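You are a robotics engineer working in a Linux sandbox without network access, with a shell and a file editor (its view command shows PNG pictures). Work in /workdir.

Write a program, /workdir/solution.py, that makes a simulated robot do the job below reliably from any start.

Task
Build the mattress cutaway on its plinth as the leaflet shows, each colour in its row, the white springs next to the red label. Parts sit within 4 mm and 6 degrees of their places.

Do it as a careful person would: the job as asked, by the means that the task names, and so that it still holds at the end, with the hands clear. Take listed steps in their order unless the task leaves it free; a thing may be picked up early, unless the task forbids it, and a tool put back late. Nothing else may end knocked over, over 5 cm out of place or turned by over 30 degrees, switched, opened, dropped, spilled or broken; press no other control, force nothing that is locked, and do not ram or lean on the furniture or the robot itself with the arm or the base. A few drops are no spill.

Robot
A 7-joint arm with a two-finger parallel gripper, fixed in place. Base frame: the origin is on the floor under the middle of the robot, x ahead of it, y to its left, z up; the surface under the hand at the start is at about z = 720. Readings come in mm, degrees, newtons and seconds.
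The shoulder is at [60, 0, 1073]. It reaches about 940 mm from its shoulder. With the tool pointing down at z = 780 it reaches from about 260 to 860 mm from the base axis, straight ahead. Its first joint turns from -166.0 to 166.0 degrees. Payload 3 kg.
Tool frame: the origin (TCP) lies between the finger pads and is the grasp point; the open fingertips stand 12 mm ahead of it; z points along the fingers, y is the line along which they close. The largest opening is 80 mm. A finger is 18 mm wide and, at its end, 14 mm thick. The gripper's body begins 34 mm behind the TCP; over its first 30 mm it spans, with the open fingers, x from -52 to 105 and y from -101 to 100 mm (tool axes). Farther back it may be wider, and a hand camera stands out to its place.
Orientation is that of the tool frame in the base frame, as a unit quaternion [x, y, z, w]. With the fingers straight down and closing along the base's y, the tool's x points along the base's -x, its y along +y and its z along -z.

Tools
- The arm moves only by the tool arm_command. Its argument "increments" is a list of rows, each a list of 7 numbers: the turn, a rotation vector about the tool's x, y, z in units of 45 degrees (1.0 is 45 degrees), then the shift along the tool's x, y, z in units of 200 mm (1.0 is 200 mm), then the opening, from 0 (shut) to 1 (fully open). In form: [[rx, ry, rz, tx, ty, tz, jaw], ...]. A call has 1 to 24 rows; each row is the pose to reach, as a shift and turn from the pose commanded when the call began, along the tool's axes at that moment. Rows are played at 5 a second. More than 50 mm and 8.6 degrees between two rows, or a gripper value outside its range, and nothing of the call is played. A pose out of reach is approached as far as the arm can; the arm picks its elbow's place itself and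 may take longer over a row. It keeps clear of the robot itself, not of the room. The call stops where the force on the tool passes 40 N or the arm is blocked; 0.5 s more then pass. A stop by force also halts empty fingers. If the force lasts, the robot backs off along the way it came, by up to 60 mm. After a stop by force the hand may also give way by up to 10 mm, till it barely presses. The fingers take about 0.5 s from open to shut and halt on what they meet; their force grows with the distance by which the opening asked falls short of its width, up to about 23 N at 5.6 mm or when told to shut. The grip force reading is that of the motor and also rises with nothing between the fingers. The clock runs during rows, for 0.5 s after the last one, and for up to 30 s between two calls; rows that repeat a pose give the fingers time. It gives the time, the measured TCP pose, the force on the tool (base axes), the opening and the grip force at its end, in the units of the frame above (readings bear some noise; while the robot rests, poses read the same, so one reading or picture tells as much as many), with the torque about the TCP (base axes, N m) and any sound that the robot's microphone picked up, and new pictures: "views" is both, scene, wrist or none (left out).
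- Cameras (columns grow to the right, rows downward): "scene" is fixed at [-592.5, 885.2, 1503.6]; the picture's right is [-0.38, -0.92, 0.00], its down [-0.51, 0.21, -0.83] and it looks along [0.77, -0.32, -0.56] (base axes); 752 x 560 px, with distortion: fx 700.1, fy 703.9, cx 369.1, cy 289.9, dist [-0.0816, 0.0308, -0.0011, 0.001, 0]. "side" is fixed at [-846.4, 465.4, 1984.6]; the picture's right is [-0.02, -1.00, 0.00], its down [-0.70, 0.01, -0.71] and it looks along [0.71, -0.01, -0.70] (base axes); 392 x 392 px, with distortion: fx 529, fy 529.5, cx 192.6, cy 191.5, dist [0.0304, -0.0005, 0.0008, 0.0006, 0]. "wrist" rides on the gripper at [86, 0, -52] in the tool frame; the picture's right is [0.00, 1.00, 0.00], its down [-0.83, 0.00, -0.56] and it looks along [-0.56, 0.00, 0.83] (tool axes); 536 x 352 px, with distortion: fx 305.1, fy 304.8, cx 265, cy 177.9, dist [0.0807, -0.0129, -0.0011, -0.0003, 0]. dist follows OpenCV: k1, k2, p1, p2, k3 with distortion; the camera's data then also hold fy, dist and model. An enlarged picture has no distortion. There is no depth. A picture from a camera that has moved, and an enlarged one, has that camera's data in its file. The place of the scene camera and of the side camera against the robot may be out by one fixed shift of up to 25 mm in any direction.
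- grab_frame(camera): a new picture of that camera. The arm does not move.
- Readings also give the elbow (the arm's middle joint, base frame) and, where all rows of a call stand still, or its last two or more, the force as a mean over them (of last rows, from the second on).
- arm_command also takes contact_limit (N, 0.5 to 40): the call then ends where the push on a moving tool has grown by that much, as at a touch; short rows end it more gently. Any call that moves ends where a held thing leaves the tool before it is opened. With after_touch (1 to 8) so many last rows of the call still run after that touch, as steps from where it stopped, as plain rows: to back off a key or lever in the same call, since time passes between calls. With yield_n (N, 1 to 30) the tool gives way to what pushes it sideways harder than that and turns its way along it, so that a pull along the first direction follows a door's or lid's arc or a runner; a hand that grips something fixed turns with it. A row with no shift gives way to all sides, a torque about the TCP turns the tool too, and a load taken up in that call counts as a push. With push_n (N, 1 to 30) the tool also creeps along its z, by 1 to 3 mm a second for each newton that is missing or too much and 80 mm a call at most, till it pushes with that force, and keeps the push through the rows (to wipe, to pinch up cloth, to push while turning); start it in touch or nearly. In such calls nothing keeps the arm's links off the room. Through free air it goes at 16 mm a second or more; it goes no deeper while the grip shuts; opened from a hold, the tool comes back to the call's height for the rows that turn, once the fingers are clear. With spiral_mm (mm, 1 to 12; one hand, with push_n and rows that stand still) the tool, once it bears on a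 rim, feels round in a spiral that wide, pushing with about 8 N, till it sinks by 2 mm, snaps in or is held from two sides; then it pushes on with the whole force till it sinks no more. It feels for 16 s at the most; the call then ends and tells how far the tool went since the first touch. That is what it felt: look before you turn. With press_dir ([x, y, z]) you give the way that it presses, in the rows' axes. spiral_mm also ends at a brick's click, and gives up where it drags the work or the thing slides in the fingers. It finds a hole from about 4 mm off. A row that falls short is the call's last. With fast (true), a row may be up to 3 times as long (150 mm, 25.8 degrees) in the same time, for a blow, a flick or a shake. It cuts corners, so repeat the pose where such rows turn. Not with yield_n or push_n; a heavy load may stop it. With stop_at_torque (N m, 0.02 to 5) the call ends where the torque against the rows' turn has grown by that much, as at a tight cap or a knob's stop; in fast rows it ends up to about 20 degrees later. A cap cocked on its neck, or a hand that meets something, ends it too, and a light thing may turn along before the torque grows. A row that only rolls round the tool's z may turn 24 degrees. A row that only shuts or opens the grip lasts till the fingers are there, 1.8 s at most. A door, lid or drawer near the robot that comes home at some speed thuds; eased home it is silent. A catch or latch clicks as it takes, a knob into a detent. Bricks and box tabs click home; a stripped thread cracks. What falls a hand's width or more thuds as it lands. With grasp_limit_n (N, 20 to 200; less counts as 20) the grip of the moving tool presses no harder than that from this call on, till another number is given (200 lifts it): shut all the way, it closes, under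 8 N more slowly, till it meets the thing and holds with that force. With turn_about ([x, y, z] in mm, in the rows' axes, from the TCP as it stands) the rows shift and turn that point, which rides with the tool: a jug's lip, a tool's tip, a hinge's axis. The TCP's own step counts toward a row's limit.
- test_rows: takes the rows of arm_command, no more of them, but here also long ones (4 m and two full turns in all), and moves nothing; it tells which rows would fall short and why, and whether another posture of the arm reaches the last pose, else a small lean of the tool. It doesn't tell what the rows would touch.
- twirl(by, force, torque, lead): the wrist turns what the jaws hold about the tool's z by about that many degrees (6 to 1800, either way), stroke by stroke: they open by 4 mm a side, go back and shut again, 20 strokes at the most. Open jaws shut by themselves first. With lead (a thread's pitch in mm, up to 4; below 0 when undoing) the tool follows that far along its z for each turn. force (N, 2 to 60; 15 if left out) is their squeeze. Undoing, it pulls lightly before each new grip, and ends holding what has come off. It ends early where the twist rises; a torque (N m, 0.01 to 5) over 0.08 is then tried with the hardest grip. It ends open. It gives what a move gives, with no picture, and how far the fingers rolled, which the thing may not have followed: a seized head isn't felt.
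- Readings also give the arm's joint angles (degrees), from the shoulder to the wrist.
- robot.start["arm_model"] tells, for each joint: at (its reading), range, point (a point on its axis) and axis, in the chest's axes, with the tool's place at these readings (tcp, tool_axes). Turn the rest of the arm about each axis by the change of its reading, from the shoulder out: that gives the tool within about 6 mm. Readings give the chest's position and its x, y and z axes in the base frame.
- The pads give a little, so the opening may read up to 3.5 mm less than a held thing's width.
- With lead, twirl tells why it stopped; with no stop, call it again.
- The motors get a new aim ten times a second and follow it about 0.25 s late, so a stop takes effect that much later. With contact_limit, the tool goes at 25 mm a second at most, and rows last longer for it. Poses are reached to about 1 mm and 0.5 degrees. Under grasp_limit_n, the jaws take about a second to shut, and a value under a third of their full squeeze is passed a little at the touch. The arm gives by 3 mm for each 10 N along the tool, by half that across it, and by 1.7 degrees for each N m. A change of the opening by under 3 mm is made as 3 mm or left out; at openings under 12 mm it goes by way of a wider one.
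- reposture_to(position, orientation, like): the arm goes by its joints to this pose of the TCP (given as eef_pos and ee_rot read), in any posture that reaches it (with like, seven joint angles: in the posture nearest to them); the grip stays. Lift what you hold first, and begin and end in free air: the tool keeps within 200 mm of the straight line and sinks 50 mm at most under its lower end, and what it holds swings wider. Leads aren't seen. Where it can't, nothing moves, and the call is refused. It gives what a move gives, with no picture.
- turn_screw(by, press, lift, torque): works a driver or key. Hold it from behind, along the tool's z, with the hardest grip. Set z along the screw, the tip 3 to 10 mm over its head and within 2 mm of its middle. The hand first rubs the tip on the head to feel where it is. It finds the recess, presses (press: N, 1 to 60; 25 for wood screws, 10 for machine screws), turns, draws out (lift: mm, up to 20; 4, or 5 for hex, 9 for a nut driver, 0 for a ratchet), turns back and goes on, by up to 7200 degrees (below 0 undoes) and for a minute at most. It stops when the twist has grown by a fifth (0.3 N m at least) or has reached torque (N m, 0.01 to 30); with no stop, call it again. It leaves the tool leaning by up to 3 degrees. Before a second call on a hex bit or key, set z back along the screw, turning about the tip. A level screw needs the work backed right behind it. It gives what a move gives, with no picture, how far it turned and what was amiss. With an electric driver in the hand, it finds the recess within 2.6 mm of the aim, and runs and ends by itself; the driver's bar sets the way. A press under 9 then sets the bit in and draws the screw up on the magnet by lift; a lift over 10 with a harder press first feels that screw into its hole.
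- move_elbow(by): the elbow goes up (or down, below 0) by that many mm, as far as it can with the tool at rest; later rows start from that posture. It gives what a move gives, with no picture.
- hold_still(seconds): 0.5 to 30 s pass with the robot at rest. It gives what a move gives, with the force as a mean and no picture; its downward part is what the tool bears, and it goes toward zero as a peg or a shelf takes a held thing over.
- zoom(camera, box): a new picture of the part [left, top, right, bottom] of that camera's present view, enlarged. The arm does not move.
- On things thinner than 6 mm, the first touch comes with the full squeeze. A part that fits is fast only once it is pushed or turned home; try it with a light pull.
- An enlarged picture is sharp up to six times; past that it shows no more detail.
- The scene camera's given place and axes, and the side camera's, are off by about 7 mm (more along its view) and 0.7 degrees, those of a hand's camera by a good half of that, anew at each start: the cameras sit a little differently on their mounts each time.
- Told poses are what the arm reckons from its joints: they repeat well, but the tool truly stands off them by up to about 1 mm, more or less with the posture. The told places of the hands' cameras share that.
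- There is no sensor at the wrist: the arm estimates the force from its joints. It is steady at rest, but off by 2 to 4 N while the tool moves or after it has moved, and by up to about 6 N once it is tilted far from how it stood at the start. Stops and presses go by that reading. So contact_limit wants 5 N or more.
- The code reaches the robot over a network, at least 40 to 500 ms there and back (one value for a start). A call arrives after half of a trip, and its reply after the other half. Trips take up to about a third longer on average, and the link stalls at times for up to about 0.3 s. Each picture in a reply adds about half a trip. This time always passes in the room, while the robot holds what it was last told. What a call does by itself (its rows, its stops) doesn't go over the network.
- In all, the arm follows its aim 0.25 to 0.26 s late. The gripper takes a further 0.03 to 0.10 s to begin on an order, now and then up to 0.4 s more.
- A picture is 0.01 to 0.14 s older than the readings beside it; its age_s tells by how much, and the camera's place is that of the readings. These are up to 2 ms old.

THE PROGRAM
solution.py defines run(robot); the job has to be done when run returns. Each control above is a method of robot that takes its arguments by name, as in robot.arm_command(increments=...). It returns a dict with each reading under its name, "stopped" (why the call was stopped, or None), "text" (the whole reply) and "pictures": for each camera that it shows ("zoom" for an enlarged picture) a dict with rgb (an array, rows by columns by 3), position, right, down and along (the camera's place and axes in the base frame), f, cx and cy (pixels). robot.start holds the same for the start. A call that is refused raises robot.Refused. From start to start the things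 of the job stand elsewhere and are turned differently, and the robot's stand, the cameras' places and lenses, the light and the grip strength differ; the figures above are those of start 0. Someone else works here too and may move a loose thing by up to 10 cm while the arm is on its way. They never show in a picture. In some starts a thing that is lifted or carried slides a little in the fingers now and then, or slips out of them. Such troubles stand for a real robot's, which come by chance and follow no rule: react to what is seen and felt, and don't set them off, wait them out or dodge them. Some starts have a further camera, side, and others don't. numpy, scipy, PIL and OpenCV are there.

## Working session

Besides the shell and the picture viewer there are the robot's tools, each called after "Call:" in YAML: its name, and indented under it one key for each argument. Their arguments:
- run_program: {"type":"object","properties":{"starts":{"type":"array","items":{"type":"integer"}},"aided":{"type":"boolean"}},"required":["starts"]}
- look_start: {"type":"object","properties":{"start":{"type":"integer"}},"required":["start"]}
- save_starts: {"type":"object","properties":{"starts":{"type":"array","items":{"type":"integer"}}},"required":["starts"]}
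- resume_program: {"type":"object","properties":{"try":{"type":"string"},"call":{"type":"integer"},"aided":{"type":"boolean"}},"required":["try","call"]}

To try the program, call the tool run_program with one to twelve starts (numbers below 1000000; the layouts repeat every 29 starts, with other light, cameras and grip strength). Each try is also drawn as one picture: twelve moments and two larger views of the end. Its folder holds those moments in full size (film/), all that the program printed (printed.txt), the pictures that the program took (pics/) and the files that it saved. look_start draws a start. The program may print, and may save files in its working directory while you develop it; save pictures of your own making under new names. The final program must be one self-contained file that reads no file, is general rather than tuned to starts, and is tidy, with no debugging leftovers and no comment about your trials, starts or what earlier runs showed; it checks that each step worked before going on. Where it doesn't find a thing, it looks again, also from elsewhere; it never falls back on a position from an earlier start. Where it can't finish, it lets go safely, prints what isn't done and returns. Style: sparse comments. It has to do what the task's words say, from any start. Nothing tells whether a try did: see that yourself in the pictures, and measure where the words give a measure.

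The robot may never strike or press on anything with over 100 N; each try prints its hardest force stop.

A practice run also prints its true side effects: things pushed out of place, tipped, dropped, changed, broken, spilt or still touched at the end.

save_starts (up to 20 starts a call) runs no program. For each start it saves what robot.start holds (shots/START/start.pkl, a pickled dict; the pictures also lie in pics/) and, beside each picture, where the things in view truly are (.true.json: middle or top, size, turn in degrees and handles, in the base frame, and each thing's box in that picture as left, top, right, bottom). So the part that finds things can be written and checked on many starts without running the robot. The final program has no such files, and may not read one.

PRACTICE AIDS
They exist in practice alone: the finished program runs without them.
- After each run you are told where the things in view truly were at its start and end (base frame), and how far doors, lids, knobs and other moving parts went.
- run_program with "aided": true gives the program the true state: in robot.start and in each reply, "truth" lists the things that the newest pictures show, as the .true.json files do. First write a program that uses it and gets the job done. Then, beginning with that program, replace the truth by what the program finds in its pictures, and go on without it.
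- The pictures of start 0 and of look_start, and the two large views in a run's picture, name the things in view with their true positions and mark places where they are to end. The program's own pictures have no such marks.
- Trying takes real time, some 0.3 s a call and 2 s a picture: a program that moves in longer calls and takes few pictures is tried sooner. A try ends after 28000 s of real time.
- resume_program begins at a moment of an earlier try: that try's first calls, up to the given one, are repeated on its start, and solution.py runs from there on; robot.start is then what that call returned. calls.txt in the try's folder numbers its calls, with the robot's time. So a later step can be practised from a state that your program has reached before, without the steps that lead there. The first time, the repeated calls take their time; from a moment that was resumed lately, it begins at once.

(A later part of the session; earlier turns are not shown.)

```bash
cd /workdir; cat src/f_job.py
```

```text
# ---------------------------------------------------------------- the job

# Each part's place in the plinth's frame, in the leaflet's order.
PLACES = (
    [("rail", level(x, 0, FLOOR + 42.5, np.pi / 2)) for x in (-96, 96)]
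    + [(c, level(x, y, FLOOR + 42.5)) for c, y in zip(SPRINGS, (PITCH, 0, -PITCH)) for x in (-PITCH, PITCH, 0)]
    + [(c, level(0, y, DECK + 11)) for c, y in zip(STRIPS, (PITCH, 0, -PITCH))]
    + [("panel", level(0, PITCH / 2, DECK + 29.5))]
)
FIRST_STRIP, PANEL = 11, 14
SQUEEZE = {"rail": 24, "panel": 32, **{c: 12 for c in SPRINGS + STRIPS}}


class Job:
    def __init__(self, robot):
        self.arm, self.scene = Arm(robot), Scene()
        self.plan = Planner(self.scene)
        self.span = bench_span(View(robot.start["pictures"]["scene"], Optics()))
        self.placed, self.tries = {}, [0] * len(PLACES)
        self.origin, self.grip_width, self.carries = None, 0.0, 0
        self.surveyed, self.inspected, self.jolted = False, True, False
        self.mishap, self.sweeps, self.searches = None, 0, 0

    def place(self, index):
        kind, pose = PLACES[index]
        return Thing(kind, self.scene.plinth.pose.at_height(0) * pose)

    def stack(self, count=len(PLACES)):
        return [self.place(i) for i in range(count)]

    def loose(self):
        return [p for p in self.scene.parts if p not in self.placed.values()]

    def todo(self):
        return [i for i in range(len(PLACES)) if i not in self.placed]

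    # ------------------------------------------------------------ looking

    def go(self, goal, jaw=None):
        arm, held = self.arm, self.scene.held
        arm.move(*self.plan.route(arm.aim, goal, arm.width, held), goal, jaw=jaw, stride=32.0 if held else 45.0)

    def unwind(self):
        """Straightens the arm's posture, high over the bench's front, once its elbow has wandered to the side."""
        arm = self.arm
        if arm.wound_up():
            rest = hand_pose(SHOULDER + 460 * unit(azimuth(arm.aim.p)), np.clip(stance(arm.aim)[0], rad(-45), rad(135)))
            with suppress(Trouble):
                self.go(rest)
            if arm.aim.p[2] > DECK + 45:
                arm.reposture(rest)

    def look(self, point, distance, spin=None, slant=0.0):
        spin, held = stance(self.arm.aim)[0] if spin is None else spin, self.scene.held
        self.go(self.plan.vantage(point, distance, spin, self.scene.others(), slant), None if held else 80)
        return self.arm.view(held)

    def look_round(self, point, distance):
        return [self.look(point, distance, rad(spin), SIGHT) for spin in (165, 45, -75)]

    def sweep(self):
        """Pictures of the whole bench from above, each time from the other side."""
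        arm, held, (low, high), views = self.arm, self.scene.held, self.span, []
        side, self.sweeps = (-1) ** self.sweeps, self.sweeps + 1
        stations = np.linspace(low + 0.1, high - 0.1, int((high - low) / rad(21)) + 2)
        if abs(azimuth(arm.aim.p) - high) < abs(azimuth(arm.aim.p) - low):
            stations = stations[::-1]
        arm.move(kept_out(arm.aim.at_height(max(arm.aim.p[2], 1020))))
        for az in stations:
            station = hand_pose(SHOULDER + 560 * unit(az) + 100 * UP, side * rad(90), 0, -side * rad(34))
            arm.move(station, jaw=None if held else 80)
            views.append(arm.view(held))
        return views

    def survey(self):
        """Finds the bench, the leaflet, the plinth and the parts, and calibrates the wrist camera on the plinth."""
        scene, before, views = self.scene, self.scene.plinth, []
        for _ in range(2):
            views += self.sweep()
            if not before and self.sweeps % 2:
                self.arm.optics.balance(views, within_reach(*self.span))
            pose = (before or scene.find_bench(views)) and scene.find_leaflet(views) and scene.find_plinth(views)
            if pose:
                break
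        else:
            self.span = rad([-120, 120])
            raise Trouble("the bench, the leaflet or the plinth is not to be seen")
        standing = {i: before.pose.inverse() * p.pose for i, p in self.placed.items()}

        def furnish():
            self.placed = {i: Thing(PLACES[i][0], scene.plinth.pose * at) for i, at in standing.items()}
            scene.parts = list(self.placed.values())
            scene.find_parts(views)

        scene.plinth = Thing("plinth", pose)
        furnish()
        close = [self.look(pose.p, distance, rad(spin), slant)
                 for spin, far in ((170, 300), (80, 220), (-10, 300), (-90, 220))
                 for distance, slant in ((far, 0.0), (520 - far, SIGHT))]
        distant = [v for v in views if v.shows(pose.p[None])[0]]
        agreement = calibrate(scene.plinth, close + distant, scene.others(scene.plinth))
        labelled = scene.face_label(close)
        scene.find_leaflet(views)
        furnish()
        if not labelled or agreement < SURE:
            raise Trouble("the plinth and its red label are not plain to see")
        self.surveyed = True

    def check_fixtures(self, views):
        scene = self.scene
        if scene.shifted(scene.plinth, views, 5) or scene.shifted(scene.leaflet, views, 20):
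            self.surveyed = False
            raise Trouble("the plinth or the leaflet has moved")

    def search(self, views):
        """Brings the scene up to date after something has fallen or gone."""
        scene = self.scene
        self.check_fixtures(views)
        for index, part in list(self.placed.items()):
            if scene.in_sight(part, views) > 0.6 and fit(part, views, scene.others(part), (3, 2))[1] < 0.35:
                del self.placed[index]
        scene.follow(self.loose(), views)
        scene.find_fallen(views)
        for part, index in product(self.astray(), self.todo()):
            due = index not in self.placed and part.kind == PLACES[index][0] == PLACES[self.todo()[0]][0]
            near = (25, 25, 4) if part.kind in STRIPS else 4
            if due and np.all(np.abs(self.place(index).pose.local(part.pose.p)) < near):
                self.placed[index], self.inspected = part, False

    def offset(self, index):
        """How far a placed part is from its place: its shift in the place's frame, and its turn."""
        pose = self.place(index).pose.inverse() * self.placed[index].pose
        return pose.p, 0.0 if PLACES[index][0] in SPRINGS else wrap(pose.yaw, np.pi)

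    def sits(self, index, allowed):
        shift, twist = self.offset(index)
        return norm(shift) < allowed and abs(twist) < rad(allowed * 0.7)

    def worth_retaking(self, index):
        """A part that is only a little off is taken up again if the fingers have room to; one far off in any case."""
        part = self.placed[index]
        if not self.sits(index, 8):
            return True
        off = not self.sits(index, 3.6) and self.tries[index] < 4
        return off and bool(self.plan.grasps(part, self.scene.others(part), 0.0))

    def covered(self, index):
        if index < FIRST_STRIP:
            return max(self.placed) >= FIRST_STRIP
        return PANEL in self.placed and PLACES[index][0] in ("teal", "cream")

    def track_plinth(self, views):
        plinth, before = self.scene.plinth, self.scene.plinth.pose
        pose, share, _ = fit(plinth, views, self.scene.others(plinth), (6, 3, 2))
        if share > SURE and norm(plinth.moved(pose).skin() - plinth.skin(), axis=1).max() > 2.0:
            plinth.pose = pose
            for part in self.placed.values():
                part.pose = pose * before.inverse() * part.pose

    def inspect(self):
        """Measures the uppermost placed parts. One that is off its place is nudged there or counts as loose again."""
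        scene, plinth = self.scene, self.scene.plinth
        centre = plinth.pose.at_height(max([FLOOR] + [p.pose.p[2] + p.half[2] for p in self.placed.values()])).p
        views = [self.look(centre, 250)]
        self.check_fixtures(views)
        parts = {i: p for i, p in self.placed.items() if scene.in_sight(p, views) > 0.5 and not self.covered(i)}
        fine = {i: 3.6 if i < FIRST_STRIP else 2.2 if self.tries[i] < 3 else 3.4 for i in parts}
        plain = all([scene.refit(p, views) > SURE and self.sits(i, fine[i]) for i, p in parts.items()])
        if not plain or self.jolted or len(self.placed) >= FIRST_STRIP:
            views += self.look_round((centre + plinth.pose.p) / 2, 310)
            self.check_fixtures(views)
            self.track_plinth(views)
            self.jolted = False
            for index, part in parts.items():
                if scene.refit(part, views) <= SURE:
                    scene.parts.remove(self.placed.pop(index))
                    self.mishap = centre
                elif not self.sits(index, fine[index]):
                    if part.kind in STRIPS and self.nudge(index):
                        return
                    if index == PANEL or self.worth_retaking(index):
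                        del self.placed[index]
            beneath = [self.place(i) for i in self.placed if i >= FIRST_STRIP and self.covered(i)]
            if self.tries[PANEL] < 3 and any(scene.juts(strip, views) for strip in beneath):
                del self.placed[PANEL]
        self.inspected = True

    # ------------------------------------------------------------ handling

    def pick(self, part):
        arm, scene, centre = self.arm, self.scene, part.pose.p
        self.unwind()
        grasps = self.plan.grasps(part, scene.others(part))
        distance, spin = 150 + part.half[0] + 20 * (part.half[2] > 20), stance(grasps[0].tool if grasps else arm.aim)[0]
        views = [self.look(centre, distance, spin)]
        if scene.refit(part, views) < 0.7:
            views.append(self.look(centre, distance + 50, spin, SIGHT))
        self.check_fixtures(views)
        if part not in scene.follow(self.loose(), views):
            if part in scene.parts:
                scene.parts.remove(part)
            self.mishap = centre if scene.lacks(part.kind) else None
            raise Trouble(f"the {part.kind} part is no longer where it was")
        self.mishap = centre
        grasps = self.plan.grasps(part, scene.others(part), -1.5 if part in self.astray() else -6)
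        if not grasps:
            raise Trouble(f"there is no room to grasp the {part.kind} part")
        grasp = grasps[0]
        self.plan.shunned.append(grasp.tool)
        rise = part.skin()[:, 2].max() + 10 - grasp.tool(fingers(grasp.opening))[:, 2].min()
        self.go(grasp.tool + UP * rise, grasp.opening)
        arm.settle(grasp.tool)
        if arm.feel(-UP * rise) and arm.pose.p[2] > grasp.tool.p[2] + 3:
            raise Trouble("the fingers met something on the way down")
        width, hold = grasp.width, grasp.hold
        if grasp.finish:
            width, steps = 2 * part.half[1], np.linspace(0, 1, 13)[1:]
            arm.play([arm.aim + (grasp.finish.p - grasp.tool.p) * t + UP * 3 * np.sin(np.pi * t) for t in steps],
                     grasp.width + 6 + (width - grasp.width - 6) * steps)
        else:
            hold = hold + (grasp.tool.p - arm.pose.p) @ arm.pose.R * [1, 0, 1]
        arm.set_jaw(max(width - SQUEEZE[part.kind], 0))
        if not arm.grips(width):
            arm.set_jaw(grasp.opening)
            raise Trouble(f"the fingers did not close on the {part.kind} part")
        self.plan.shunned.pop()
        self.inspected = part not in self.astray()
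        scene.parts.remove(part)
        scene.held, self.origin = part.moved(hold), part.moved(grasp.tool * grasp.hold)
        self.grip_width, self.carries, self.mishap = width, 0, None

    def release_opening(self):
        return min(self.grip_width + (5 if self.scene.held.kind in SPRINGS else 12), 80)

    def setting(self, target, things=()):
        scene = self.scene
        return self.plan.setting(target, scene.held.pose, self.release_opening(), scene.others() + list(things))

    def put(self, target):
        arm, held = self.arm, self.scene.held
        tool, cost = self.setting(target)
        if not np.isfinite(cost):
            raise Trouble(f"there is no room to set the {held.kind} part down")
        self.go(tool + UP * (95 if held.half[2] > 20 else 35))
        self.check_fixtures([arm.view(held)])
        if not arm.grips(self.grip_width):
            raise Trouble(f"the {held.kind} part has slipped out")
        self.seat(tool, target)
        arm.set_jaw(self.release_opening())
        self.scene.parts.append(target)
        self.scene.held = None

    def lower(self, tool, careful):
        """Lowers the held part toward a tool pose, the last stretch slowly; gives how far above it the hand stopped."""
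        arm, held = self.arm, self.scene.held
        for height, stride in ((careful, 5.0), (-0.5, 1.6)):
            arm.settle(tool, held.pose(-UP * held.half[2]))
            drop = arm.pose.p[2] - tool.p[2] - height
            if drop > 1 and arm.feel(-UP * drop, stride):
                break
        return arm.pose.p[2] - tool.p[2]

    def seat(self, tool, target):
        """Stands the held part. An early stop in the tray is a rim under its foot, unless it comes on all sides."""
        arm, base, gaps = self.arm, target.pose.p[2] - target.half[2], {}
        in_tray = abs(base - FLOOR) < 1
        for shift in ((0, 0), (2, 0), (-2, 0), (0, 1.7), (0, -1.7)):
            gaps[shift] = self.lower(tool + target.pose.R[:, :2] @ shift, 16 if in_tray else 9)
            if gaps[shift] < (3 if in_tray else 12 if base > FLOOR else 30):
                return
            self.jolted, self.inspected = True, False
            arm.move(arm.aim + UP * 14, stride=10)
            if not in_tray or gaps[shift] > 25:
                break
        else:
            best = min(gaps, key=lambda s: gaps[s] + 0.75 * norm(s))
            if gaps[best] < 12 and (target.kind in SPRINGS or max(gaps.values()) > gaps[best] + 3):
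                if self.lower(tool + target.pose.R[:, :2] @ best, 16) < gaps[best] + 2:
                    return
        self.carries += 2
        arm.move(arm.aim.at_height(max(arm.aim.p[2], tool.p[2] + 60)), stride=15)
        raise Trouble(f"the {target.kind} part does not go down")

    def back_off(self):
        self.arm.move(self.arm.aim + UP * 40, stride=12)

    def set_aside(self):
        """Stands the held part on clear bench, to be taken afresh. A spring held crosswise is laid down."""
        held, stack, plan = self.scene.held, self.stack(), self.plan
        things, rest = self.scene.others() + stack, ON_SIDE if crosswise(held.pose) else UPRIGHT
        spots = plan.free_places(held.moved(self.arm.pose * held.pose), things, rest)[max(self.carries - 3, 0) * 20:]
        if rest is ON_SIDE:
            spots = sorted(spots[:2500:83], key=lambda spot: plan.cheapest(spot, things))
        self.put(next((spot for spot in spots[:400] if self.setting(spot, stack)[1] < 15), self.origin))
        self.back_off()

    def nudge(self, index):
        """Pushes a strip to its place with the sides of the fingers; tells whether there was room to."""
        arm, part, target = self.arm, self.placed[index], self.place(index)
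        shift, twist = self.offset(index)
        errors = abs(shift[0]), abs(shift[1]) + 47 * abs(twist)
        self.tries[index] += 1
        for axis in [a for a in np.argsort(errors)[::-1] if errors[a] > 1.3 and self.tries[index] < 7]:
            side, opening = np.sign(shift[axis]) * target.pose.R[:, axis], (8, 80)[axis]
            beyond = (part.skin() @ side).max() - target.pose.p @ side - target.half[axis]
            beside = target.pose.p + side * (target.half[axis] + 8.5) + UP * 12
            ends = [Pose(beside, np.c_[x, np.cross(x, UP), -UP]) for x in (side, -side)]
            for end in sorted(ends, key=effort):
                start = end + side * (beyond + 5)
                if np.isfinite(effort(start)) and self.plan.room([start], opening, self.scene.others())[0] > 2:
                    self.go(start + UP * 25, opening)
                    arm.settle(start)
                    if not arm.feel(-UP * 25):
                        arm.settle(start)
                        arm.feel(end.p - start.p, 2.0)
                        arm.move(arm.aim + side * 4, stride=4)
                        part.pose = part.pose + -side * abs(shift[axis])
                    self.back_off()
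                    return True
        return False

    # ------------------------------------------------------------ the order of work

    def hemmed_in(self, index):
        """The flat parts that the hand can take now but could not get at once this place is filled."""
        scene = self.scene
        fixed = [scene.plinth, scene.leaflet] + self.stack(index + 1)
        later = [p for p in self.loose() if p.kind in [kind for kind, _ in PLACES[max(index + 1, FIRST_STRIP):]]]
        cramped = [p for p in later if not any(g.room > 3 for g in self.plan.grasps(p, fixed))]
        return [p for p in cramped if self.plan.grasps(p, scene.others(p))]

    def blocker(self, part):
        """A loose part that can be taken and stands in the way of the least obstructed grasp on this one."""
        scene, plan, loose = self.scene, self.plan, [p for p in self.loose() if p is not part]
        grasps = plan.grasps(part, scene.others(part, *loose))[:80]
        in_way = [[p for p in loose if plan.room([g.tool], g.width + 5, [p])[0] < 0] for g in grasps]
        for _, parts in sorted(zip(grasps, in_way), key=lambda pair: pair[0].cost + 10 * len(pair[1]))[:4]:
            for other in parts:
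                if plan.grasps(other, scene.others(other)):
                    return other
        return None

    def astray(self):
        plinth = self.scene.plinth
        return [p for p in self.loose() if (np.abs(plinth.pose.local(p.pose.p)[:2]) < plinth.half[:2]).all()]

    def next_part(self, index):
        """The part to pick next: one that is in the way, or else the easiest of the kind that is due."""
        due = [p for p in self.loose() if p.kind == PLACES[index][0]]
        parts = sorted(self.astray(), key=lambda p: p.pose.p[2])[-1:] or self.hemmed_in(index) or due
        costs = {p: self.plan.cheapest(p, self.scene.others(p)) for p in parts}
        best = min(costs, key=costs.get, default=None)
        return best and np.isinf(costs[best]) and self.blocker(best) or best

    def deliver(self, index):
        """Takes the held part to its place, or sets it aside if it is not due or not held well for that."""
        held, target = self.scene.held, self.place(index)
        self.carries += 1
        steep = held.kind in SPRINGS and held.pose.R[2, 2] > -np.cos(rad(25))
        ready = held.kind == target.kind and self.inspected and not self.astray()
        if not ready or steep or self.carries > 3 or self.setting(target)[1] > 45:
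            return self.set_aside()
        self.put(target)
        self.placed[index], self.inspected = target, False
        self.tries[index] += 1
        self.back_off()

    def step(self):
        complete = not any(self.scene.lacks(kind) for kind in STOCK)
        if complete:
            self.searches = 0
        if not self.surveyed:
            self.survey()
        elif self.scene.held:
            self.deliver(self.todo()[0])
        elif self.mishap is not None:
            point, self.mishap = self.mishap, None
            self.search(self.look_round(point, 300))
        elif not self.inspected:
            self.inspect()
        elif (complete or self.searches >= 2) and (part := self.next_part(self.todo()[0])):
            self.pick(part)
        else:
            self.searches += 1
            self.search(self.sweep())

    def recover(self):
        """Gets the hand clear after a step went wrong, and notes where a lost part has to be looked for."""
        arm = self.arm
        if self.scene.held and not arm.grips(self.grip_width):
            self.scene.held, self.mishap = None, arm.pose.at_height(TABLE + 40).p
        arm.play(leg(arm.aim, kept_out(arm.aim + UP * 40), 15))
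        self.unwind()

    def build(self):
        most, idle = 0, 0
        while self.todo() or not self.inspected:
            most, idle = (len(self.placed), 0) if len(self.placed) > most else (most, idle + 1)
            if idle > 24:
                return
            try:
                self.step()
            except (Trouble, ValueError, cv2.error) as trouble:
                print(f"Trying again: {trouble}.")
                with suppress(Trouble):
                    self.recover()

    def let_go(self):
        try:
            self.set_aside()
        except Trouble:
            self.arm.feel(UP * (TABLE - self.arm.aim.p[2]))
            self.arm.set_jaw(self.release_opening())

    def finish(self):
        """Sets down what the hand still holds, lifts the hand clear and says what is left undone."""
        arm = self.arm
        with suppress(Trouble):
            if self.scene.held:
                self.let_go()
            arm.move(kept_out(arm.aim.at_height(max(arm.aim.p[2], 1000))))
        left = [PLACES[i][0] for i in self.todo()] + ["the last check"] * (not self.inspected)
        left += [f"{PLACES[i][0]} (off its place)" for i in self.placed if not self.sits(i, 4.0)]
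        print("Not done: " + ", ".join(left) + "." if left else "The cutaway is built.")


def run(robot):
    job = Job(robot)
    try:
        job.build()
    finally:
        job.finish()
```

```bash
cd /workdir; cat src/d_arm.py src/e_plan.py
```

```text
# ---------------------------------------------------------------- the arm

EASY_SPIN = rad(45)


class Trouble(Exception):
    """A step went wrong; the job looks again and goes on from what it sees."""


def hand_pose(p, spin, outward=0.0, sideways=0.0):
    """Fingers down at p, spun out of the arm's own plane and leaning outward and sideways."""
    az = azimuth(p)
    lean = outward * unit(az) + sideways * unit(az + np.pi / 2)
    return Pose(p, turn([lean[1], -lean[0], 0]) @ turn(UP * (az + spin)) * [-1, 1, -1])


def stance(pose):
    """The spin and the two leans of a tool pose, as hand_pose takes them."""
    az, z = azimuth(pose.p), pose.R[:, 2]
    lean = unit(heading(z)) * np.arccos(np.clip(-z[2], -1, 1))
    spin = heading(-turn([-lean[1], lean[0], 0]) @ pose.R[:, 0]) - az
    return np.array([EASY_SPIN + wrap(spin - EASY_SPIN), lean @ unit(az), lean @ unit(az + np.pi / 2)])


def stretch(pose):
    """Distance from the shoulder to the wrist joint."""
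    flange = pose([0, 0, -207]) - SHOULDER
    along = flange @ pose.R[:, 2]
    return np.hypot(along, np.sqrt(flange @ flange - along ** 2) - 88)


def effort(pose):
    """What a pose costs the arm; infinite beyond its reach or the wrist's range."""
    reach, spin = stretch(pose), abs(deg(stance(pose)[0] - EASY_SPIN))
    folded = min(reach, stretch(pose + UP * 25)) if reach < 270 else reach
    if folded < 170 or reach > 708 or spin > 142:
        return np.inf
    return 1.5 * (spin / 100) ** 4 + max(reach - 685, 0) / 8 + (max(245 - folded, 0) / 10) ** 2


def kept_out(pose, least=220.0):
    """The pose, moved away from the robot as far as the folded arm needs."""
    for _ in range(4):
        pose = pose + unit(azimuth(pose.p)) * max(least - stretch(pose), 0)
    return pose


def leg(a, b, stride=45.0):
    """A straight move that starts and ends softly, with the wrist turning the way that its range allows."""
    first, last, least = stance(a), stance(b), min(stretch(a), stretch(b), 220) - 3

    def at(t):
        return kept_out(hand_pose(a.p + (b.p - a.p) * t, *(first + (last - first) * t)), least)

    probes = [at(t) for t in np.linspace(0, 1, 9)]
    need = max(max(norm(u.p - v.p) / stride, angle_between(u.R, v.R) / rad(7.8)) for u, v in zip(probes, probes[1:]))
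    n = int(4 * np.pi * need) + 2
    return [at(t) for t in (1 - np.cos(np.pi * np.arange(1, n + 1) / n)) / 2]


class Arm:
    def __init__(self, robot):
        self.robot, self.optics = robot, Optics()
        self.read(robot.start)
        self.aim, self.jaw = self.pose, self.width

    def read(self, reply):
        self.reply, self.width = reply, reply["width"]
        self.pose = Pose(reply["eef_pos"], Rotation.from_quat(reply["ee_rot"]).as_matrix())

    def call(self, control, **arguments):
        try:
            self.read(control(**arguments))
        except self.robot.Refused as refusal:
            raise Trouble(f"a move was refused: {refusal}")

    def play(self, poses, jaws=None, **options):
        """Runs through the poses; gives why the arm stopped short, if it did."""
        jaws = np.broadcast_to(self.jaw if jaws is None else jaws, len(poses))
        for i in range(0, len(poses), 24):
            rows = [np.r_[Rotation.from_matrix(self.aim.R.T @ p.R).as_rotvec() / rad(45), self.aim.local(p.p) / 200,
                          np.clip(jaw / 80, 0, 1)].tolist() for p, jaw in zip(poses[i:i + 24], jaws[i:])]
            self.call(self.robot.arm_command, increments=rows, **options)
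            self.aim, self.jaw = poses[i + len(rows) - 1], jaws[i + len(rows) - 1]
            stopped = self.reply["stopped"]
            if stopped or norm(self.aim.p - self.pose.p) > 9 or angle_between(self.aim.R, self.pose.R) > rad(4):
                self.aim = self.pose
                return stopped or "the arm fell short"
        return None

    def move(self, *corners, jaw=None, stride=45.0):
        poses = []
        for corner in corners:
            start = poses[-1] if poses else self.aim
            if norm(corner.p - start.p) > 0.01 or angle_between(corner.R, start.R) > 1e-4:
                poses += leg(start, corner, stride)
        stopped = self.play(poses or [self.aim], jaw)
        if stopped:
            raise Trouble(stopped)

    def set_jaw(self, jaw):
        self.play([self.aim], jaw)

    def grips(self, width):
        """Whether the fingers press on something about this wide; soft foam takes a few readings to be sure of."""
        for _ in range(3):
            if not self.reply["stopped"] and self.reply["finger_force"] > 1.2 and width / 3 < self.width < width + 3:
                return True
            self.play([self.aim] * 2)
        return False

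    def wound_up(self):
        joints = np.abs(self.reply["joint angles"])
        return joints[2] > 35 or joints[4] > 100

    def reposture(self, goal):
        """Goes by the joints to a pose, arriving with the elbow on top and the wrist unflipped."""
        like = [float(q) for q in (deg(azimuth(goal.p)), -10, 0, 140, 0, 50, -deg(stance(goal)[0]))]
        self.call(self.robot.reposture_to, position=goal.p.tolist(), like=like,
                  orientation=Rotation.from_matrix(goal.R).as_quat().tolist())
        self.aim = self.pose if self.reply["stopped"] else goal

    def settle(self, goal, tip=(0, 0, 0)):
        """Takes out most of what a point of the tool's frame stands beside its goal."""
        for _ in range(2):
            error = (goal(tip) - self.pose(tip)) * [1, 1, 0]
            if 0.6 < norm(error) < 8:
                self.move(self.aim + 0.65 * error)

    def feel(self, shift, stride=5.0):
        """Moves slowly until the hand meets something; tells whether it did. An early touch has to repeat."""
        start, length = self.aim, norm(shift)
        way, done, last = shift / length, 0.0, -np.inf
        while True:
            steps = np.linspace(done, length, int((length - done) / stride) + 2)[1:]
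            stopped = self.play([start + way * s for s in steps], contact_limit=7.0)
            if not stopped:
                return False
            if "force" not in stopped:
                raise Trouble(stopped)
            done = way @ (self.pose.p - start.p)
            if "row's line" in stopped:
                self.aim = start + way * done
            if done > length - 3 or done < last + 3:
                return True
            last = done

    def view(self, held=None):
        self.play([self.aim], views="wrist")
        hand = [Thing("finger", Pose((0, s * (self.width / 2 + 18.5), -17))) for s in (1, -1)] + [held] * bool(held)
        return View(self.reply["pictures"]["wrist"], self.optics, [t.moved(self.pose * t.pose) for t in hand])


# ---------------------------------------------------------------- planning

FAR = 20.0
SLIDE = 15.0
SIGHT = rad(31)


def lattice(xs, ys, zs):
    return np.stack(np.meshgrid(xs, ys, zs), -1).reshape(-1, 3).astype(float)


BODY = np.vstack([
    lattice((-24, 0, 24), np.linspace(-102, 102, 15), [-34]),
    lattice((-30, 30), np.linspace(-102, 102, 11), [-68]),
    lattice((-34, 34), np.linspace(-102, 102, 9), [-104]),
    lattice((72, 89, 106), (-14, 0, 14), (-36, -54, -72)),
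    lattice((-53, -36), (-20, 0, 20), (-42, -66, -90)),
    [unit(a) * r + UP * z for a in np.arange(20) * np.pi / 10
     for r, z in ((85, -110), (85, -150), (60, -200), (60, -260))],
])
# The wrist's housing, in a frame whose x points to the shoulder, swung as far as the arm's free elbow may swing it.
WRIST = np.array([turn(UP * rad(swing)) @ [x + 55 * np.sin(a), y, z + 55 * np.cos(a)] for swing in range(-30, 31, 15)
                  for x, z in ((88, -207), (120, -255)) for y in (-44, 15, 75, 128) for a in rad([0, 30, 60, 90])])


def wrist_frame(tool):
    y = np.cross(tool.R[:, 2], SHOULDER - tool.p)
    return Pose(tool.p, np.c_[np.cross(y, tool.R[:, 2]) / norm(y), y / norm(y), tool.R[:, 2]])


def fingers(opening):
    profile = np.array([(0, 12), (7, 12), (14.5, 12), (0, 4), (14.5, 4), (14.5, -5), (20, -13), (26, -22)])
    return np.array([[x, s * (opening / 2 + y), z] for x in (-9, 0, 9) for s in (1, -1) for y, z in profile])


def twins(thing):
    """The poses in which a thing looks the same."""
    spins = np.arange(0, 360, 10 if thing.kind in SPRINGS else 180)
    return [thing.pose * level(0, 0, 0, rad(a)) for a in spins]


def tipped(thing, toward, angle):
    """The pose of a resting thing once it is tipped over its foot's edge."""
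    extent = thing.half[0] if thing.kind in SPRINGS else np.abs(toward @ thing.pose.R) @ thing.half
    pivot = thing.pose.p + toward * extent - UP * thing.half[2]
    return Pose(pivot, turn(np.cross(UP, toward) * angle)) * (thing.pose + -pivot)


def crosswise(hold):
    """Whether a thing lies so far across the fingers that it cannot be stood up from there."""
    return hold.R[2, 2] > -0.6


def crowding(room):
    return 30 / (1 + np.clip(room, 0, 12)) - 20 * np.minimum(room, 0)


class Grasp:
    """The tool's pose on a thing, and the thing's pose in the tool's frame once it is held."""

    def __init__(self, tool, hold, width, cost, finish=None):
        self.tool, self.hold, self.width, self.cost, self.finish = tool, hold, width, cost, finish
        self.opening, self.room = width, 0.0


class Planner:
    def __init__(self, scene):
        self.scene, self.shunned = scene, []

    def gaps(self, poses, points, things):
        """For each pose, the least distance of these points of its frame from the things and the wall."""
        axes, origins = np.array([p.R for p in poses]), np.array([p.p for p in poses])
        world = np.einsum("nij,mj->nmi", axes, points) + origins[:, None]
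        gap = np.minimum(self.scene.from_wall(world) - 12, FAR)
        for thing in things:
            skin = thing.skin()
            near = ((world > skin.min(0) - 2 * FAR) & (world < skin.max(0) + 2 * FAR)).all(-1)
            gap[near] = np.minimum(gap[near], thing.distance(world[near]) - 8 * (thing.kind == "leaflet"))
        return np.minimum(gap, 2 * (world[..., 2] - TABLE)).min(1)

    def wrist_room(self, poses, things):
        """The wrist fills only part of the space that it may swing through, so an overlap counts for less."""
        gaps = self.gaps([wrist_frame(p) for p in poses], WRIST, things) - 5
        return np.maximum(gaps, gaps / 4)

    def body_room(self, poses, things):
        return np.minimum(self.gaps(poses, BODY, things) - 3, self.wrist_room(poses, things))

    def room(self, poses, opening, things):
        return np.minimum(self.gaps(poses, fingers(opening), things), self.body_room(poses, things))

    def strain(self, tool):
        near = [norm(tool.p - p.p) / 15 + angle_between(tool.R, p.R) / rad(25) for p in self.shunned]
        return effort(tool) + sum(8 * max(1 - d, 0) for d in near)

    def route(self, start, goal, opening, held=None):
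        """Corners of the lowest clear way up from start and across to a pose above goal."""
        things, options = self.scene.others(), []
        load = np.zeros((0, 3)) if held is None else np.vstack([held.skin()[::4], held.skin()[2::4] + UP * SLIDE])
        points = np.vstack([fingers(opening), BODY, load])
        inward = -self.scene.bench.R[:, 1]
        for rise in np.arange(0, 300, 15):
            z = goal.p[2] + rise
            a, b = kept_out(start.at_height(max(z, start.p[2]))), kept_out(goal.at_height(z))
            if norm((goal.p - start.p)[:2]) > 120 and min(a(points)[:, 2].min(), b(points)[:, 2].min()) < TABLE + 95:
                continue
            for bend, price in ((0, 0), (70, 45), (150, 75)):
                detour = [kept_out(p + inward * bend) for p in (a, b) if bend]
                first = [start + UP * 25] if norm((a.p - start.p)[:2]) > 5 and a.p[2] > start.p[2] + 25 else []
                options.append((rise + price, first + [a] + detour + [b]))
        best = -np.inf, None
        for _, corners in sorted(options, key=lambda o: o[0]):
            poses = corners[:1] + [p for u, v in zip(corners, corners[1:]) for p in leg(u, v, 30)]
            if max(stretch(p) for p in poses) > 714:
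                continue
            away = np.array([min(norm(p.p - end.p) for end in (start, goal)) for p in poses])
            gaps = np.minimum(self.gaps(poses, points, things), self.wrist_room(poses, things) + 3)
            spare = (gaps - np.minimum(3 + away / 4, 14)).min()
            if spare >= 0:
                return corners
            best = max(best, (spare, corners), key=lambda b: b[0])
        if best[0] < -8:
            raise Trouble("no clear way")
        return best[1]

    def vantage(self, point, distance, spin, things, slant=0.0):
        """A clear pose, spun about as given, from which the wrist camera looks at a point with this slant."""
        sight, options = np.array([-np.sin(SIGHT), 0, np.cos(SIGHT)]), []
        for change, tip, outward in lattice(np.arange(-150, 181, 30), (0, 15, 31), (0, 15, 30, -15)):
            R = hand_pose(point, spin + rad(change), rad(outward)).R @ turn([0, rad(tip), 0])
            price = 0.025 * abs(change) + 0.25 * abs(deg(np.arccos(min(-R[2] @ sight, 1)) - slant))
            for more in (0, 30, 70, 130):
                pose = Pose(point - R @ (CAMERA + sight * (distance + more)), R)
                if 210 < stretch(pose) < 705:
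                    options.append((self.strain(pose) + price + more / 12, pose))
        options = sorted((o for o in options if np.isfinite(o[0])), key=lambda o: o[0])
        for i in range(0, len(options), 20):
            poses = [pose for _, pose in options[i:i + 20]]
            clear = np.flatnonzero(self.room(poses, 80, things) > 12)
            if len(clear):
                return poses[clear[0]]
        raise Trouble("no place to look from")

    def holds(self, part):
        """Ways to close the fingers on a part, whatever stands round it."""
        depth, shifts, sides = 8.0, [0], [(0, 2 * part.half[1], 0)]
        if part.kind == "rail":
            depth, shifts = 10.0, [0, 25, -25, 50, -50]
        elif part.kind in STRIPS:
            depth, shifts = 2.0, [0, 20, -20, 40, -40, 65, -65]
        elif part.kind == "panel":
            depth, sides = -15.0, [(0, 6, 0), (np.pi / 2, 32, 8)]
        elif part.pose.p[2] > FLOOR + 35:
            shifts = [0, 5, -5]
        pitches = [0, 10, 20, 30, 40, 47] + [65, 78, 90] * (part.kind in SPRINGS and part.fallen)
        poses = twins(part)
        if part.kind != "panel":
            poses += twins(part.moved(part.pose * Pose(R=turn([np.pi, 0, 0]))))
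        for twin in poses:
            for (spin, width, cost), pitch, shift in product(sides, pitches + [-p for p in pitches[1:]], shifts):
                height = part.half[2] - depth if abs(pitch) < 50 else 10
                grip = level(0, 0, 0, spin) * Pose((shift, 0, height), turn([0, np.pi + rad(pitch), 0]))
                tool, hold, price = twin * grip, grip.inverse(), cost + 0.15 * abs(pitch) + 0.08 * abs(shift)
                if tool.R[2, 2] > -0.62 or abs(tool.R[2, 1]) > 0.4:
                    continue
                yield Grasp(tool, hold, width, price + 20 * abs(tool.R[2, 1]) + 8 * crosswise(hold))
                if part.kind == "rail" and twin.R[2, 2] > 0.99 and stretch(tool) > 690 and abs(pitch) <= 20:
                    toward = twin.R[:, 1] * np.sign(twin.R[:, 1] @ (SHOULDER - twin.p))
                    for roll in (10, 17, 24, 30, 36):
                        finish = tipped(part.moved(twin), toward, rad(roll)) * grip
                        span = (width + 24 * np.sin(rad(roll))) / np.cos(rad(roll))
                        leaning = Pose(tool.p + toward * roll / 9, finish.R)
                        yield Grasp(leaning, hold, span, price + 4 + roll / 5, finish)

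    def grasps(self, part, things, least=-1.0):
        """The grasps that the arm reaches and that have room among the things, best first."""
        options = []
        for grasp in self.holds(part):
            grasp.cost += self.strain(grasp.tool)
            if np.isfinite(grasp.cost):
                options.append(grasp)
        for width in {g.width for g in options}:
            group = [g for g in options if g.width == width]
            tools = [g.tool for g in group]
            body = self.body_room(tools, things)
            for margin in (9, 6, 4, 2.5, 1.5):
                rooms = np.minimum(self.gaps(tools, fingers(width + 2 * margin), things), body)
                for g, room in zip(group, rooms.clip(None, margin)):
                    if margin == 9 or room > g.room:
                        g.opening, g.room = width + 2 * margin, room
        for g in options:
            if g.finish:
                g.room = min(g.room, self.room([g.finish], 2 * part.half[1], things)[0])
            g.cost += crowding(g.room)
        return sorted((g for g in options if g.room > least), key=lambda g: g.cost)

    def cheapest(self, part, things):
        return min((g.cost for g in self.grasps(part, things)), default=np.inf)

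    def setting(self, target, hold, opening, things):
        """The best tool pose for setting a held thing down, tipped where the fingers need the room, and its cost."""
        tips = [(unit(0), 0)]
        if target.kind in SPRINGS and not target.fallen:
            tips += [(target.pose.R @ unit(rad(a)), tilt) for a in range(0, 360, 45) for tilt in (2, 3.5, 5, 8)]
        elif target.kind in STRIPS:
            tips += [(target.pose.R[:, 1] * s, tilt) for s in (1, -1) for tilt in (14, 16, 18, 20, 23)]
        options, inverse = [], hold.inverse()
        for toward, tilt in tips:
            for twin in twins(target.moved(tipped(target, toward, rad(tilt)))):
                tool = twin * inverse
                cost = self.strain(tool) + tilt * (2.0 if target.kind in SPRINGS else 1.0)
                if np.isfinite(cost):
                    options.append((cost, tool))
        if not options:
            return None, np.inf
        costs, tools = zip(*options)
        room = self.room(tools, opening, things)
        if len(tips) > 1:
            room = np.minimum(room, self.gaps(tools, hold(target.top_rim()[::2]), things) + 1.5)
        costs = np.where(room > 0, costs + crowding(room), np.inf)
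        return tools[costs.argmin()], costs.min()

    def free_places(self, part, things, rest):
        """Poses for a part resting this way on clear bench within easy reach, best first."""
        scene = self.scene
        spots = scene.spots(TABLE + np.abs(rest[2]) @ part.half, 14)
        radius = norm((spots - SHOULDER)[:, :2], axis=1)
        spots = spots[(radius > 320) & (radius < 760) & (scene.from_edge(spots) > 35)]
        prices = norm((spots - part.pose.p)[:, :2], axis=1) / 150
        prices += sum(8 * (t.distance(spots) < 220) for t in things if t.fallen)
        options, ample = [], 70 if rest is UPRIGHT else 160
        for yaw in rad([0] if part.kind in SPRINGS and rest is UPRIGHT else np.arange(0, 180, 30)):
            R = turn(UP * yaw) @ rest
            rim = (spots[:, None] + part.solids[0].points[::4] @ R.T) * [1, 1, 0] + UP * (TABLE + 8)
            gaps = [t.distance(rim) for t in things] + [scene.from_wall(rim), scene.from_edge(rim) + 30]
            gap = np.min([g.min(1) for g in gaps], 0)
            options += [(c, Pose(p, R)) for c, p, g in zip(prices + 300 / np.clip(gap, 1, ample), spots, gap) if g > 8]
        return [part.moved(pose) for _, pose in sorted(options, key=lambda o: o[0])]
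```

```bash
cd /workdir; cat src/c_scene.py; cat dev/build.sh; ls dev
```

```text
# ---------------------------------------------------------------- the scene

SURE = 0.5
UPRIGHT, ON_SIDE, ON_FACE = np.eye(3), turn([0, np.pi / 2, 0]), turn([np.pi / 2, 0, 0])


def strength(views, colour, points):
    """Mean strength of a colour at these points over the views that show them, and the number of those."""
    glances = [v.glance(colour, points) for v in views]
    count = sum(seen.astype(int) for _, seen in glances)
    return sum(value * seen for value, seen in glances) / np.maximum(count, 1), count


def grid(centre, half, spacing):
    xs, ys = (np.arange(-h, h + 1, spacing) for h in half)
    return np.stack(np.meshgrid(xs, ys, [0.0]), -1)[:, :, 0] + centre


def within_reach(low, high):
    points = grid(UP * TABLE + SHOULDER * [1, 1, 0], (900, 900), 12).reshape(-1, 3)
    away = points - SHOULDER
    radius, az = norm(away[:, :2], axis=1), np.arctan2(away[:, 1], away[:, 0])
    return points[(radius > 350) & (radius < 850) & (az > low) & (az < high)]


def bench_span(view):
    """The azimuths between which a fixed camera shows the bench."""
    points = within_reach(rad(-120), rad(120))
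    points = points[view.shows(points)]
    view.optics.balance([view], points)
    top = cv2.morphologyEx((view.mask("bench") > 0.5).astype(np.uint8), cv2.MORPH_OPEN, np.ones((7, 7)))
    points = points[sample(top, view.project(points)) > 0]
    if len(points) < 100:
        return rad([-100, 100])
    az = np.array([azimuth(p) for p in points])
    return np.percentile(az[np.abs(az - np.median(az)) < rad(80)], [1, 99])


def contour(kind, rest):
    """Points round a resting thing: places, outward normals, and the heights of their lower and upper edges."""
    if kind == "leaflet":
        foot = [[x, 0, 0] for x in np.linspace(-195, 195, 12)]
        sides = [[s * 210, 0, 0] + SLOPE[:, 1] * k for s in (1, -1) for k in np.linspace(20, 200, 6)]
        points = np.array(foot + sides)
        return points, np.repeat([[0, -1, 0], [1, 0, 0], [-1, 0, 0]], [12, 6, 6], 0), 0.0, 0.0
    x, y, z = np.abs(rest) @ SHAPES[kind][0].half
    if kind in SPRINGS and rest[2, 2] > 0.9:
        normals = np.array([unit(a) for a in np.arange(16) * np.pi / 8])
        return normals * (x - 1), normals, -z, z
    along, across = np.linspace(-0.85, 0.85, 7), np.linspace(-0.6, 0.6, 4)
    points = [[k * x, s * y, 0] for s in (1, -1) for k in along] + [[s * x, k * y, 0] for s in (1, -1) for k in across]
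    normals = np.repeat([[0, 1, 0], [0, -1, 0], [1, 0, 0], [-1, 0, 0]], [7, 7, 4, 4], 0)
    z = z / 2 if kind in SPRINGS else z
    return np.array(points), normals, z if kind == "panel" else -z, z


def scan(kind, views, spots, rest, yaws, colours, margin=6.0):
    """Rates each spot and yaw by colour inside the outline and none outside; gives distinct poses, best first."""
    if not len(spots):
        return []
    points, normals, low, high = contour(kind, rest)
    scores = np.zeros((len(yaws), len(spots)))
    for i, yaw in enumerate(yaws):
        R = turn(UP * yaw)
        rim, out = spots[:, None] + points @ R.T, normals @ R.T
        total, count = 0.0, 0.0
        for view in views:
            facing = ((view.camera().p - rim) * out).sum(-1) > 0
            edge = rim + np.where(facing, low, high)[..., None] * UP
            inner, outer = ([view.glance(c, edge + s * margin * out) for c in colours] for s in (-1, 1))
            seen = inner[0][1] & outer[0][1]
            contrast = np.max([v for v, _ in inner], 0) - 0.8 * np.max([v for v, _ in outer], 0)
            total, count = total + (contrast * seen).sum(1), count + seen.sum(1)
        scores[i] = total / np.maximum(count + 2, 0.8 * len(points))
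    best, poses = scores.max(0), []
    while len(poses) < 8 and best.max() > 0.3:
        k = best.argmax()
        poses.append((best[k], Pose(spots[k], turn(UP * yaws[scores[:, k].argmax()]) @ rest)))
        best[norm(spots - spots[k], axis=1) < 30] = 0
    return poses


class Scene:
    def __init__(self):
        self.bench, self.bench_half = None, None
        self.plinth, self.leaflet, self.parts = None, None, []
        self.held = None

    def others(self, *without):
        return [t for t in [self.plinth, self.leaflet] + self.parts if t is not None and t not in without]

    def from_wall(self, points):
        return self.bench_half[1] - self.bench.local(points)[..., 1]

    def from_edge(self, points):
        return (self.bench_half - np.abs(self.bench.local(points)[..., :2])).min(-1)

    def spots(self, z, spacing, beyond=10):
        points = self.bench(grid(0, self.bench_half + beyond, spacing).reshape(-1, 3))
        points[:, 2] = z
        return points[self.from_wall(points) > -20]

    def find_bench(self, views):
        points = grid(np.array([0, 0, TABLE]), (1250, 1250), 6)
        top = (strength(views, "bench", points)[0] > 0.6).astype(np.uint8)
        top = cv2.morphologyEx(top, cv2.MORPH_OPEN, np.ones((4, 4)))
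        count, labels, stats, _ = cv2.connectedComponentsWithStats(top)
        if count < 2:
            return False
        areas = stats[:, cv2.CC_STAT_AREA] * (np.arange(count) > 0)
        chosen = labels == areas.argmax()
        for label in np.flatnonzero(areas > 120):
            if np.ptp(points[labels == label], axis=0)[:2].min() > 70:
                chosen |= labels == label
        corners = cv2.boxPoints(cv2.minAreaRect(points[chosen][:, :2].astype(np.float32))).astype(float)
        centre, (short, long) = corners.mean(0), sorted(np.diff(corners[:3], axis=0), key=norm)
        self.bench = level(*centre, TABLE, heading(short * np.sign(short @ centre)) - np.pi / 2)
        self.bench_half = np.array([norm(long), norm(short)]) / 2 + 3
        return True

    def find_leaflet(self, views):
        spots = self.spots(TABLE + 1, 12, 0)
        behind = spots + self.bench.R @ SLOPE[:, 1] * 12
        spots = spots[(strength(views, "paper", behind)[0] > 0.4) & (self.from_wall(spots) > 100)]
        yaws = self.bench.yaw + rad(np.arange(-45, 46, 5))
        for _, pose in scan("leaflet", views, spots, UPRIGHT, yaws, ["paper"], 11)[:3]:
            pose, share, _ = fit(Thing("leaflet", pose), views, [], (14, 7, 4))
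            if share > 0.25:
                self.leaflet = Thing("leaflet", pose)
                return True
        return False

    def find_plinth(self, views):
        """The plinth's pose, if the views show it; once it has been seen, parts may hide its tray."""
        spots, before = self.spots(TABLE + 8, 8, -50), self.plinth
        near = norm(spots - before.pose.p, axis=1) < 130 if before else False
        spots = spots[near | (strength(views, "grey", spots + 14 * UP)[0] > 0.5)]
        for _, pose in scan("plinth", views, spots, UPRIGHT, rad(np.arange(0, 180, 4)), ["wood", "grey"])[:3]:
            pose, share, count = fit(Thing("plinth", pose), views, [self.leaflet], (10, 5, 3))
            if share > (0.3 if before else 0.45) and count > 60:
                return pose * level(0, 0, 0, np.pi) if before and pose.R[:, 0] @ before.pose.R[:, 0] < 0 else pose
        return None

    def face_label(self, views):
        """Turns the plinth's frame so that the red label lies on its -y side; tells if the label was plain to see."""
        red = []
        for side in (-1, 1):
            ledge = self.plinth.pose([[x, side * y, 8] for x in np.linspace(-90, 90, 19) for y in (90, 93.5)])
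            red.append(max(v.glance("red", ledge)[0] @ v.shows(ledge + UP, [self.plinth], 0) for v in views))
        if red[1] > red[0]:
            self.plinth.pose = self.plinth.pose * level(0, 0, 0, np.pi)
        return max(red) > 6 + 2 * min(red)

    def lacks(self, kind):
        return STOCK[kind] - sum(p.kind == kind for p in self.parts + [self.held] if p)

    def in_sight(self, thing, views):
        """The largest share of a thing's outline that one of the views should show."""
        solid = next(s for s in thing.solids if s.colour)
        outlines = [(v, thing.pose(solid.outline(thing.pose.local(v.camera().p))[0])) for v in views]
        return max(v.shows(points, self.others(thing)).sum() / max(len(points), 1) for v, points in outlines)

    def refit(self, thing, views):
        """Corrects a thing's pose if the views show it about there; gives the share of its outline that agrees."""
        pose, share, count = fit(thing, views, self.others(thing))
        if share < 0.8 and thing.kind in STRIPS:
            wider = fit(thing, views, self.others(thing), (22, 14, 8, 4, 2))
            pose, share, count = wider if wider[1] > share + 0.1 else (pose, share, count)
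        if share > SURE and count > 20:
            thing.pose = pose
        return share if count > 20 else min(share, SURE)

    def juts(self, strip, views):
        """Whether a strip's colour shows beside the outline that it should keep to."""
        rim = strip.top_rim()
        points = strip.pose(rim + np.sign(rim) * (np.abs(rim) > 0.98 * strip.half) * [6, 5.3, 0])
        others = [p for p in self.parts if p.kind != strip.kind]
        for view in views:
            behind = points + (points - view.camera().p) * 0.3
            seen = view.shows(points, others, 0) & view.shows(behind, [strip], 3)
            if (view.glance(strip.colour, points)[0][seen] > 0.6).sum() > 7:
                return True
        return False

    def shifted(self, thing, views, allowed):
        """Whether the views show that the plinth or the leaflet no longer stands where it did."""
        if self.in_sight(thing, views) < 0.3:
            return False
        pose, share, _ = fit(thing, views, self.others(thing), (12, 6, 3))
        return share < 0.15 or share > SURE and norm(thing.moved(pose).skin() - thing.skin(), axis=1).max() > allowed

    def candidates(self, kind, views, rest=UPRIGHT, base=TABLE, beyond=10):
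        """Unknown things of a kind that the views show resting this way on a surface at height base."""
        probe = Thing(kind, Pose())
        spots = self.spots(base + np.abs(rest[2]) @ probe.half, 5 if kind in SPRINGS else 7, beyond)
        around = [28 * unit(a) for a in rad([0, 90, 180, 270])] if kind == "panel" else [UP]
        spots = spots[np.mean([strength(views, probe.colour, spots + a)[0] for a in around], 0) > 0.45]
        gaps = np.min([thing.distance(spots) for thing in self.others()], 0)
        spots = spots[(gaps > 5) & ((base == TABLE) | (gaps < probe.half.max() + 10))]
        spots = spots[self.leaflet.solids[0].distance(self.leaflet.pose.local(spots) * [1, 1, 0]) > 0]
        yaws = [0.0] if kind in SPRINGS and rest is UPRIGHT else rad(np.arange(0, 180, 6))
        found = []
        for score, pose in scan(kind, views, spots, rest, yaws, [probe.colour])[:STOCK[kind] + 2]:
            pose, share, count = fit(probe.moved(pose), views, self.others(), (9, 5, 3))
            if count > 15:
                found.append((score + share, probe.moved(pose)))
        return found

    def fits_in(self, thing):
        return all(t.distance(thing.skin()).min() > (-13 if t is self.plinth else -6) for t in self.others())

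    def find_parts(self, views, unseen=()):
        """Adds the parts that the views show and the scene lacks, or that have come from an unseen place nearby."""
        kinds = [k for k in STOCK if self.lacks(k) or any(p.kind == k for p in unseen)]
        for merit, thing in sorted((c for k in kinds for c in self.candidates(k, views)), key=lambda c: -c[0]):
            if merit < 0.95 or not self.fits_in(thing):
                continue
            away = {p: norm(p.pose.p - thing.pose.p) for p in unseen if p.kind == thing.kind and p in self.parts}
            if min(away.values(), default=np.inf) < 125 and merit > 1.4 and not self.lacks(thing.kind):
                self.parts.remove(min(away, key=away.get))
            if self.lacks(thing.kind):
                self.parts.append(thing)

    def follow(self, parts, views):
        """Corrects those of the parts that are in sight and finds again those that have moved; gives the sure ones."""
        unseen = [p for p in parts if self.in_sight(p, views) < 0.6]
        shares = {p: self.refit(p, views) for p in parts if p not in unseen}
        self.parts = [p for p in self.parts if shares.get(p, 1) > 0.3]
        self.find_parts(views, unseen)
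        return [p for p in shares if shares[p] > SURE]

    def find_fallen(self, views):
        """Adds lacking parts that lie on their side, aslant or on top of other things."""
        for kind in [k for k in STOCK if self.lacks(k)]:
            rests = [UPRIGHT] + [ON_SIDE] * (kind in SPRINGS or kind == "rail") + [ON_FACE] * (kind == "rail")
            found = []
            for rest in rests:
                for base in (TABLE, FLOOR + 5, DECK, DECK + 22):
                    for _, thing in sorted(self.candidates(kind, views, rest, base, 130), key=lambda c: -c[0])[:2]:
                        level_share = fit(thing, views, self.others(), (2,))[1]
                        pose, share, _ = fit(thing, views, self.others(), (14, 9, 5, 3, 2), FREE)
                        doubt = 0.2 * (self.from_edge(pose.p) < 0)
                        found.append((level_share + 0.08 * (base == TABLE) - doubt, thing))
                        found.append((share - doubt, thing.moved(pose)))
            for share, thing in sorted(found, key=lambda c: -c[0]):
                if share > SURE and self.lacks(kind) and self.fits_in(thing):
                    self.parts.append(thing)
#!/bin/bash
cd /workdir; cat src/[a-y]_*.py > solution.py
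for f in "$@"; do cat dev/$f.py >> solution.py; done
python3 -c "import ast;ast.parse(open('/workdir/solution.py').read())" && wc -l solution.py
a.jpg
a.png
b.jpg
build.sh
col.py
coldata.pkl
coldata.py
core.py
e1.py
e2.py
e3.py
e4.py
ed.py
fk.py
geo.py
inject.py
inject_body.py
lay.pkl
lay.py
lib0.py
m0.jpg
m12.jpg
m18.jpg
m24.jpg
m30.jpg
m6.jpg
mkinj.py
mont.py
rec.py
rp.py
show.py
src_v14
src_v16
src_v17
src_v18
stats.py
sum.sh
t1.py
t10.py
t11.py
t12.py
t13.py
t14.py
t15.py
t16.py
t17.py
t18.py
t19.py
t2.py
t20.py
t21.py
t22.py
t23.py
t24.py
t25.py
t26.py
t27.py
t28.py
t29.py
t3.py
t30.py
t31.py
t32.py
t33.py
t34.py
t35.py
t36.py
t37.py
t38.py
t4.py
t5.py
t6.py
t7.py
t8.py
t9.py
top.py
wr.npy
wrap.py
```

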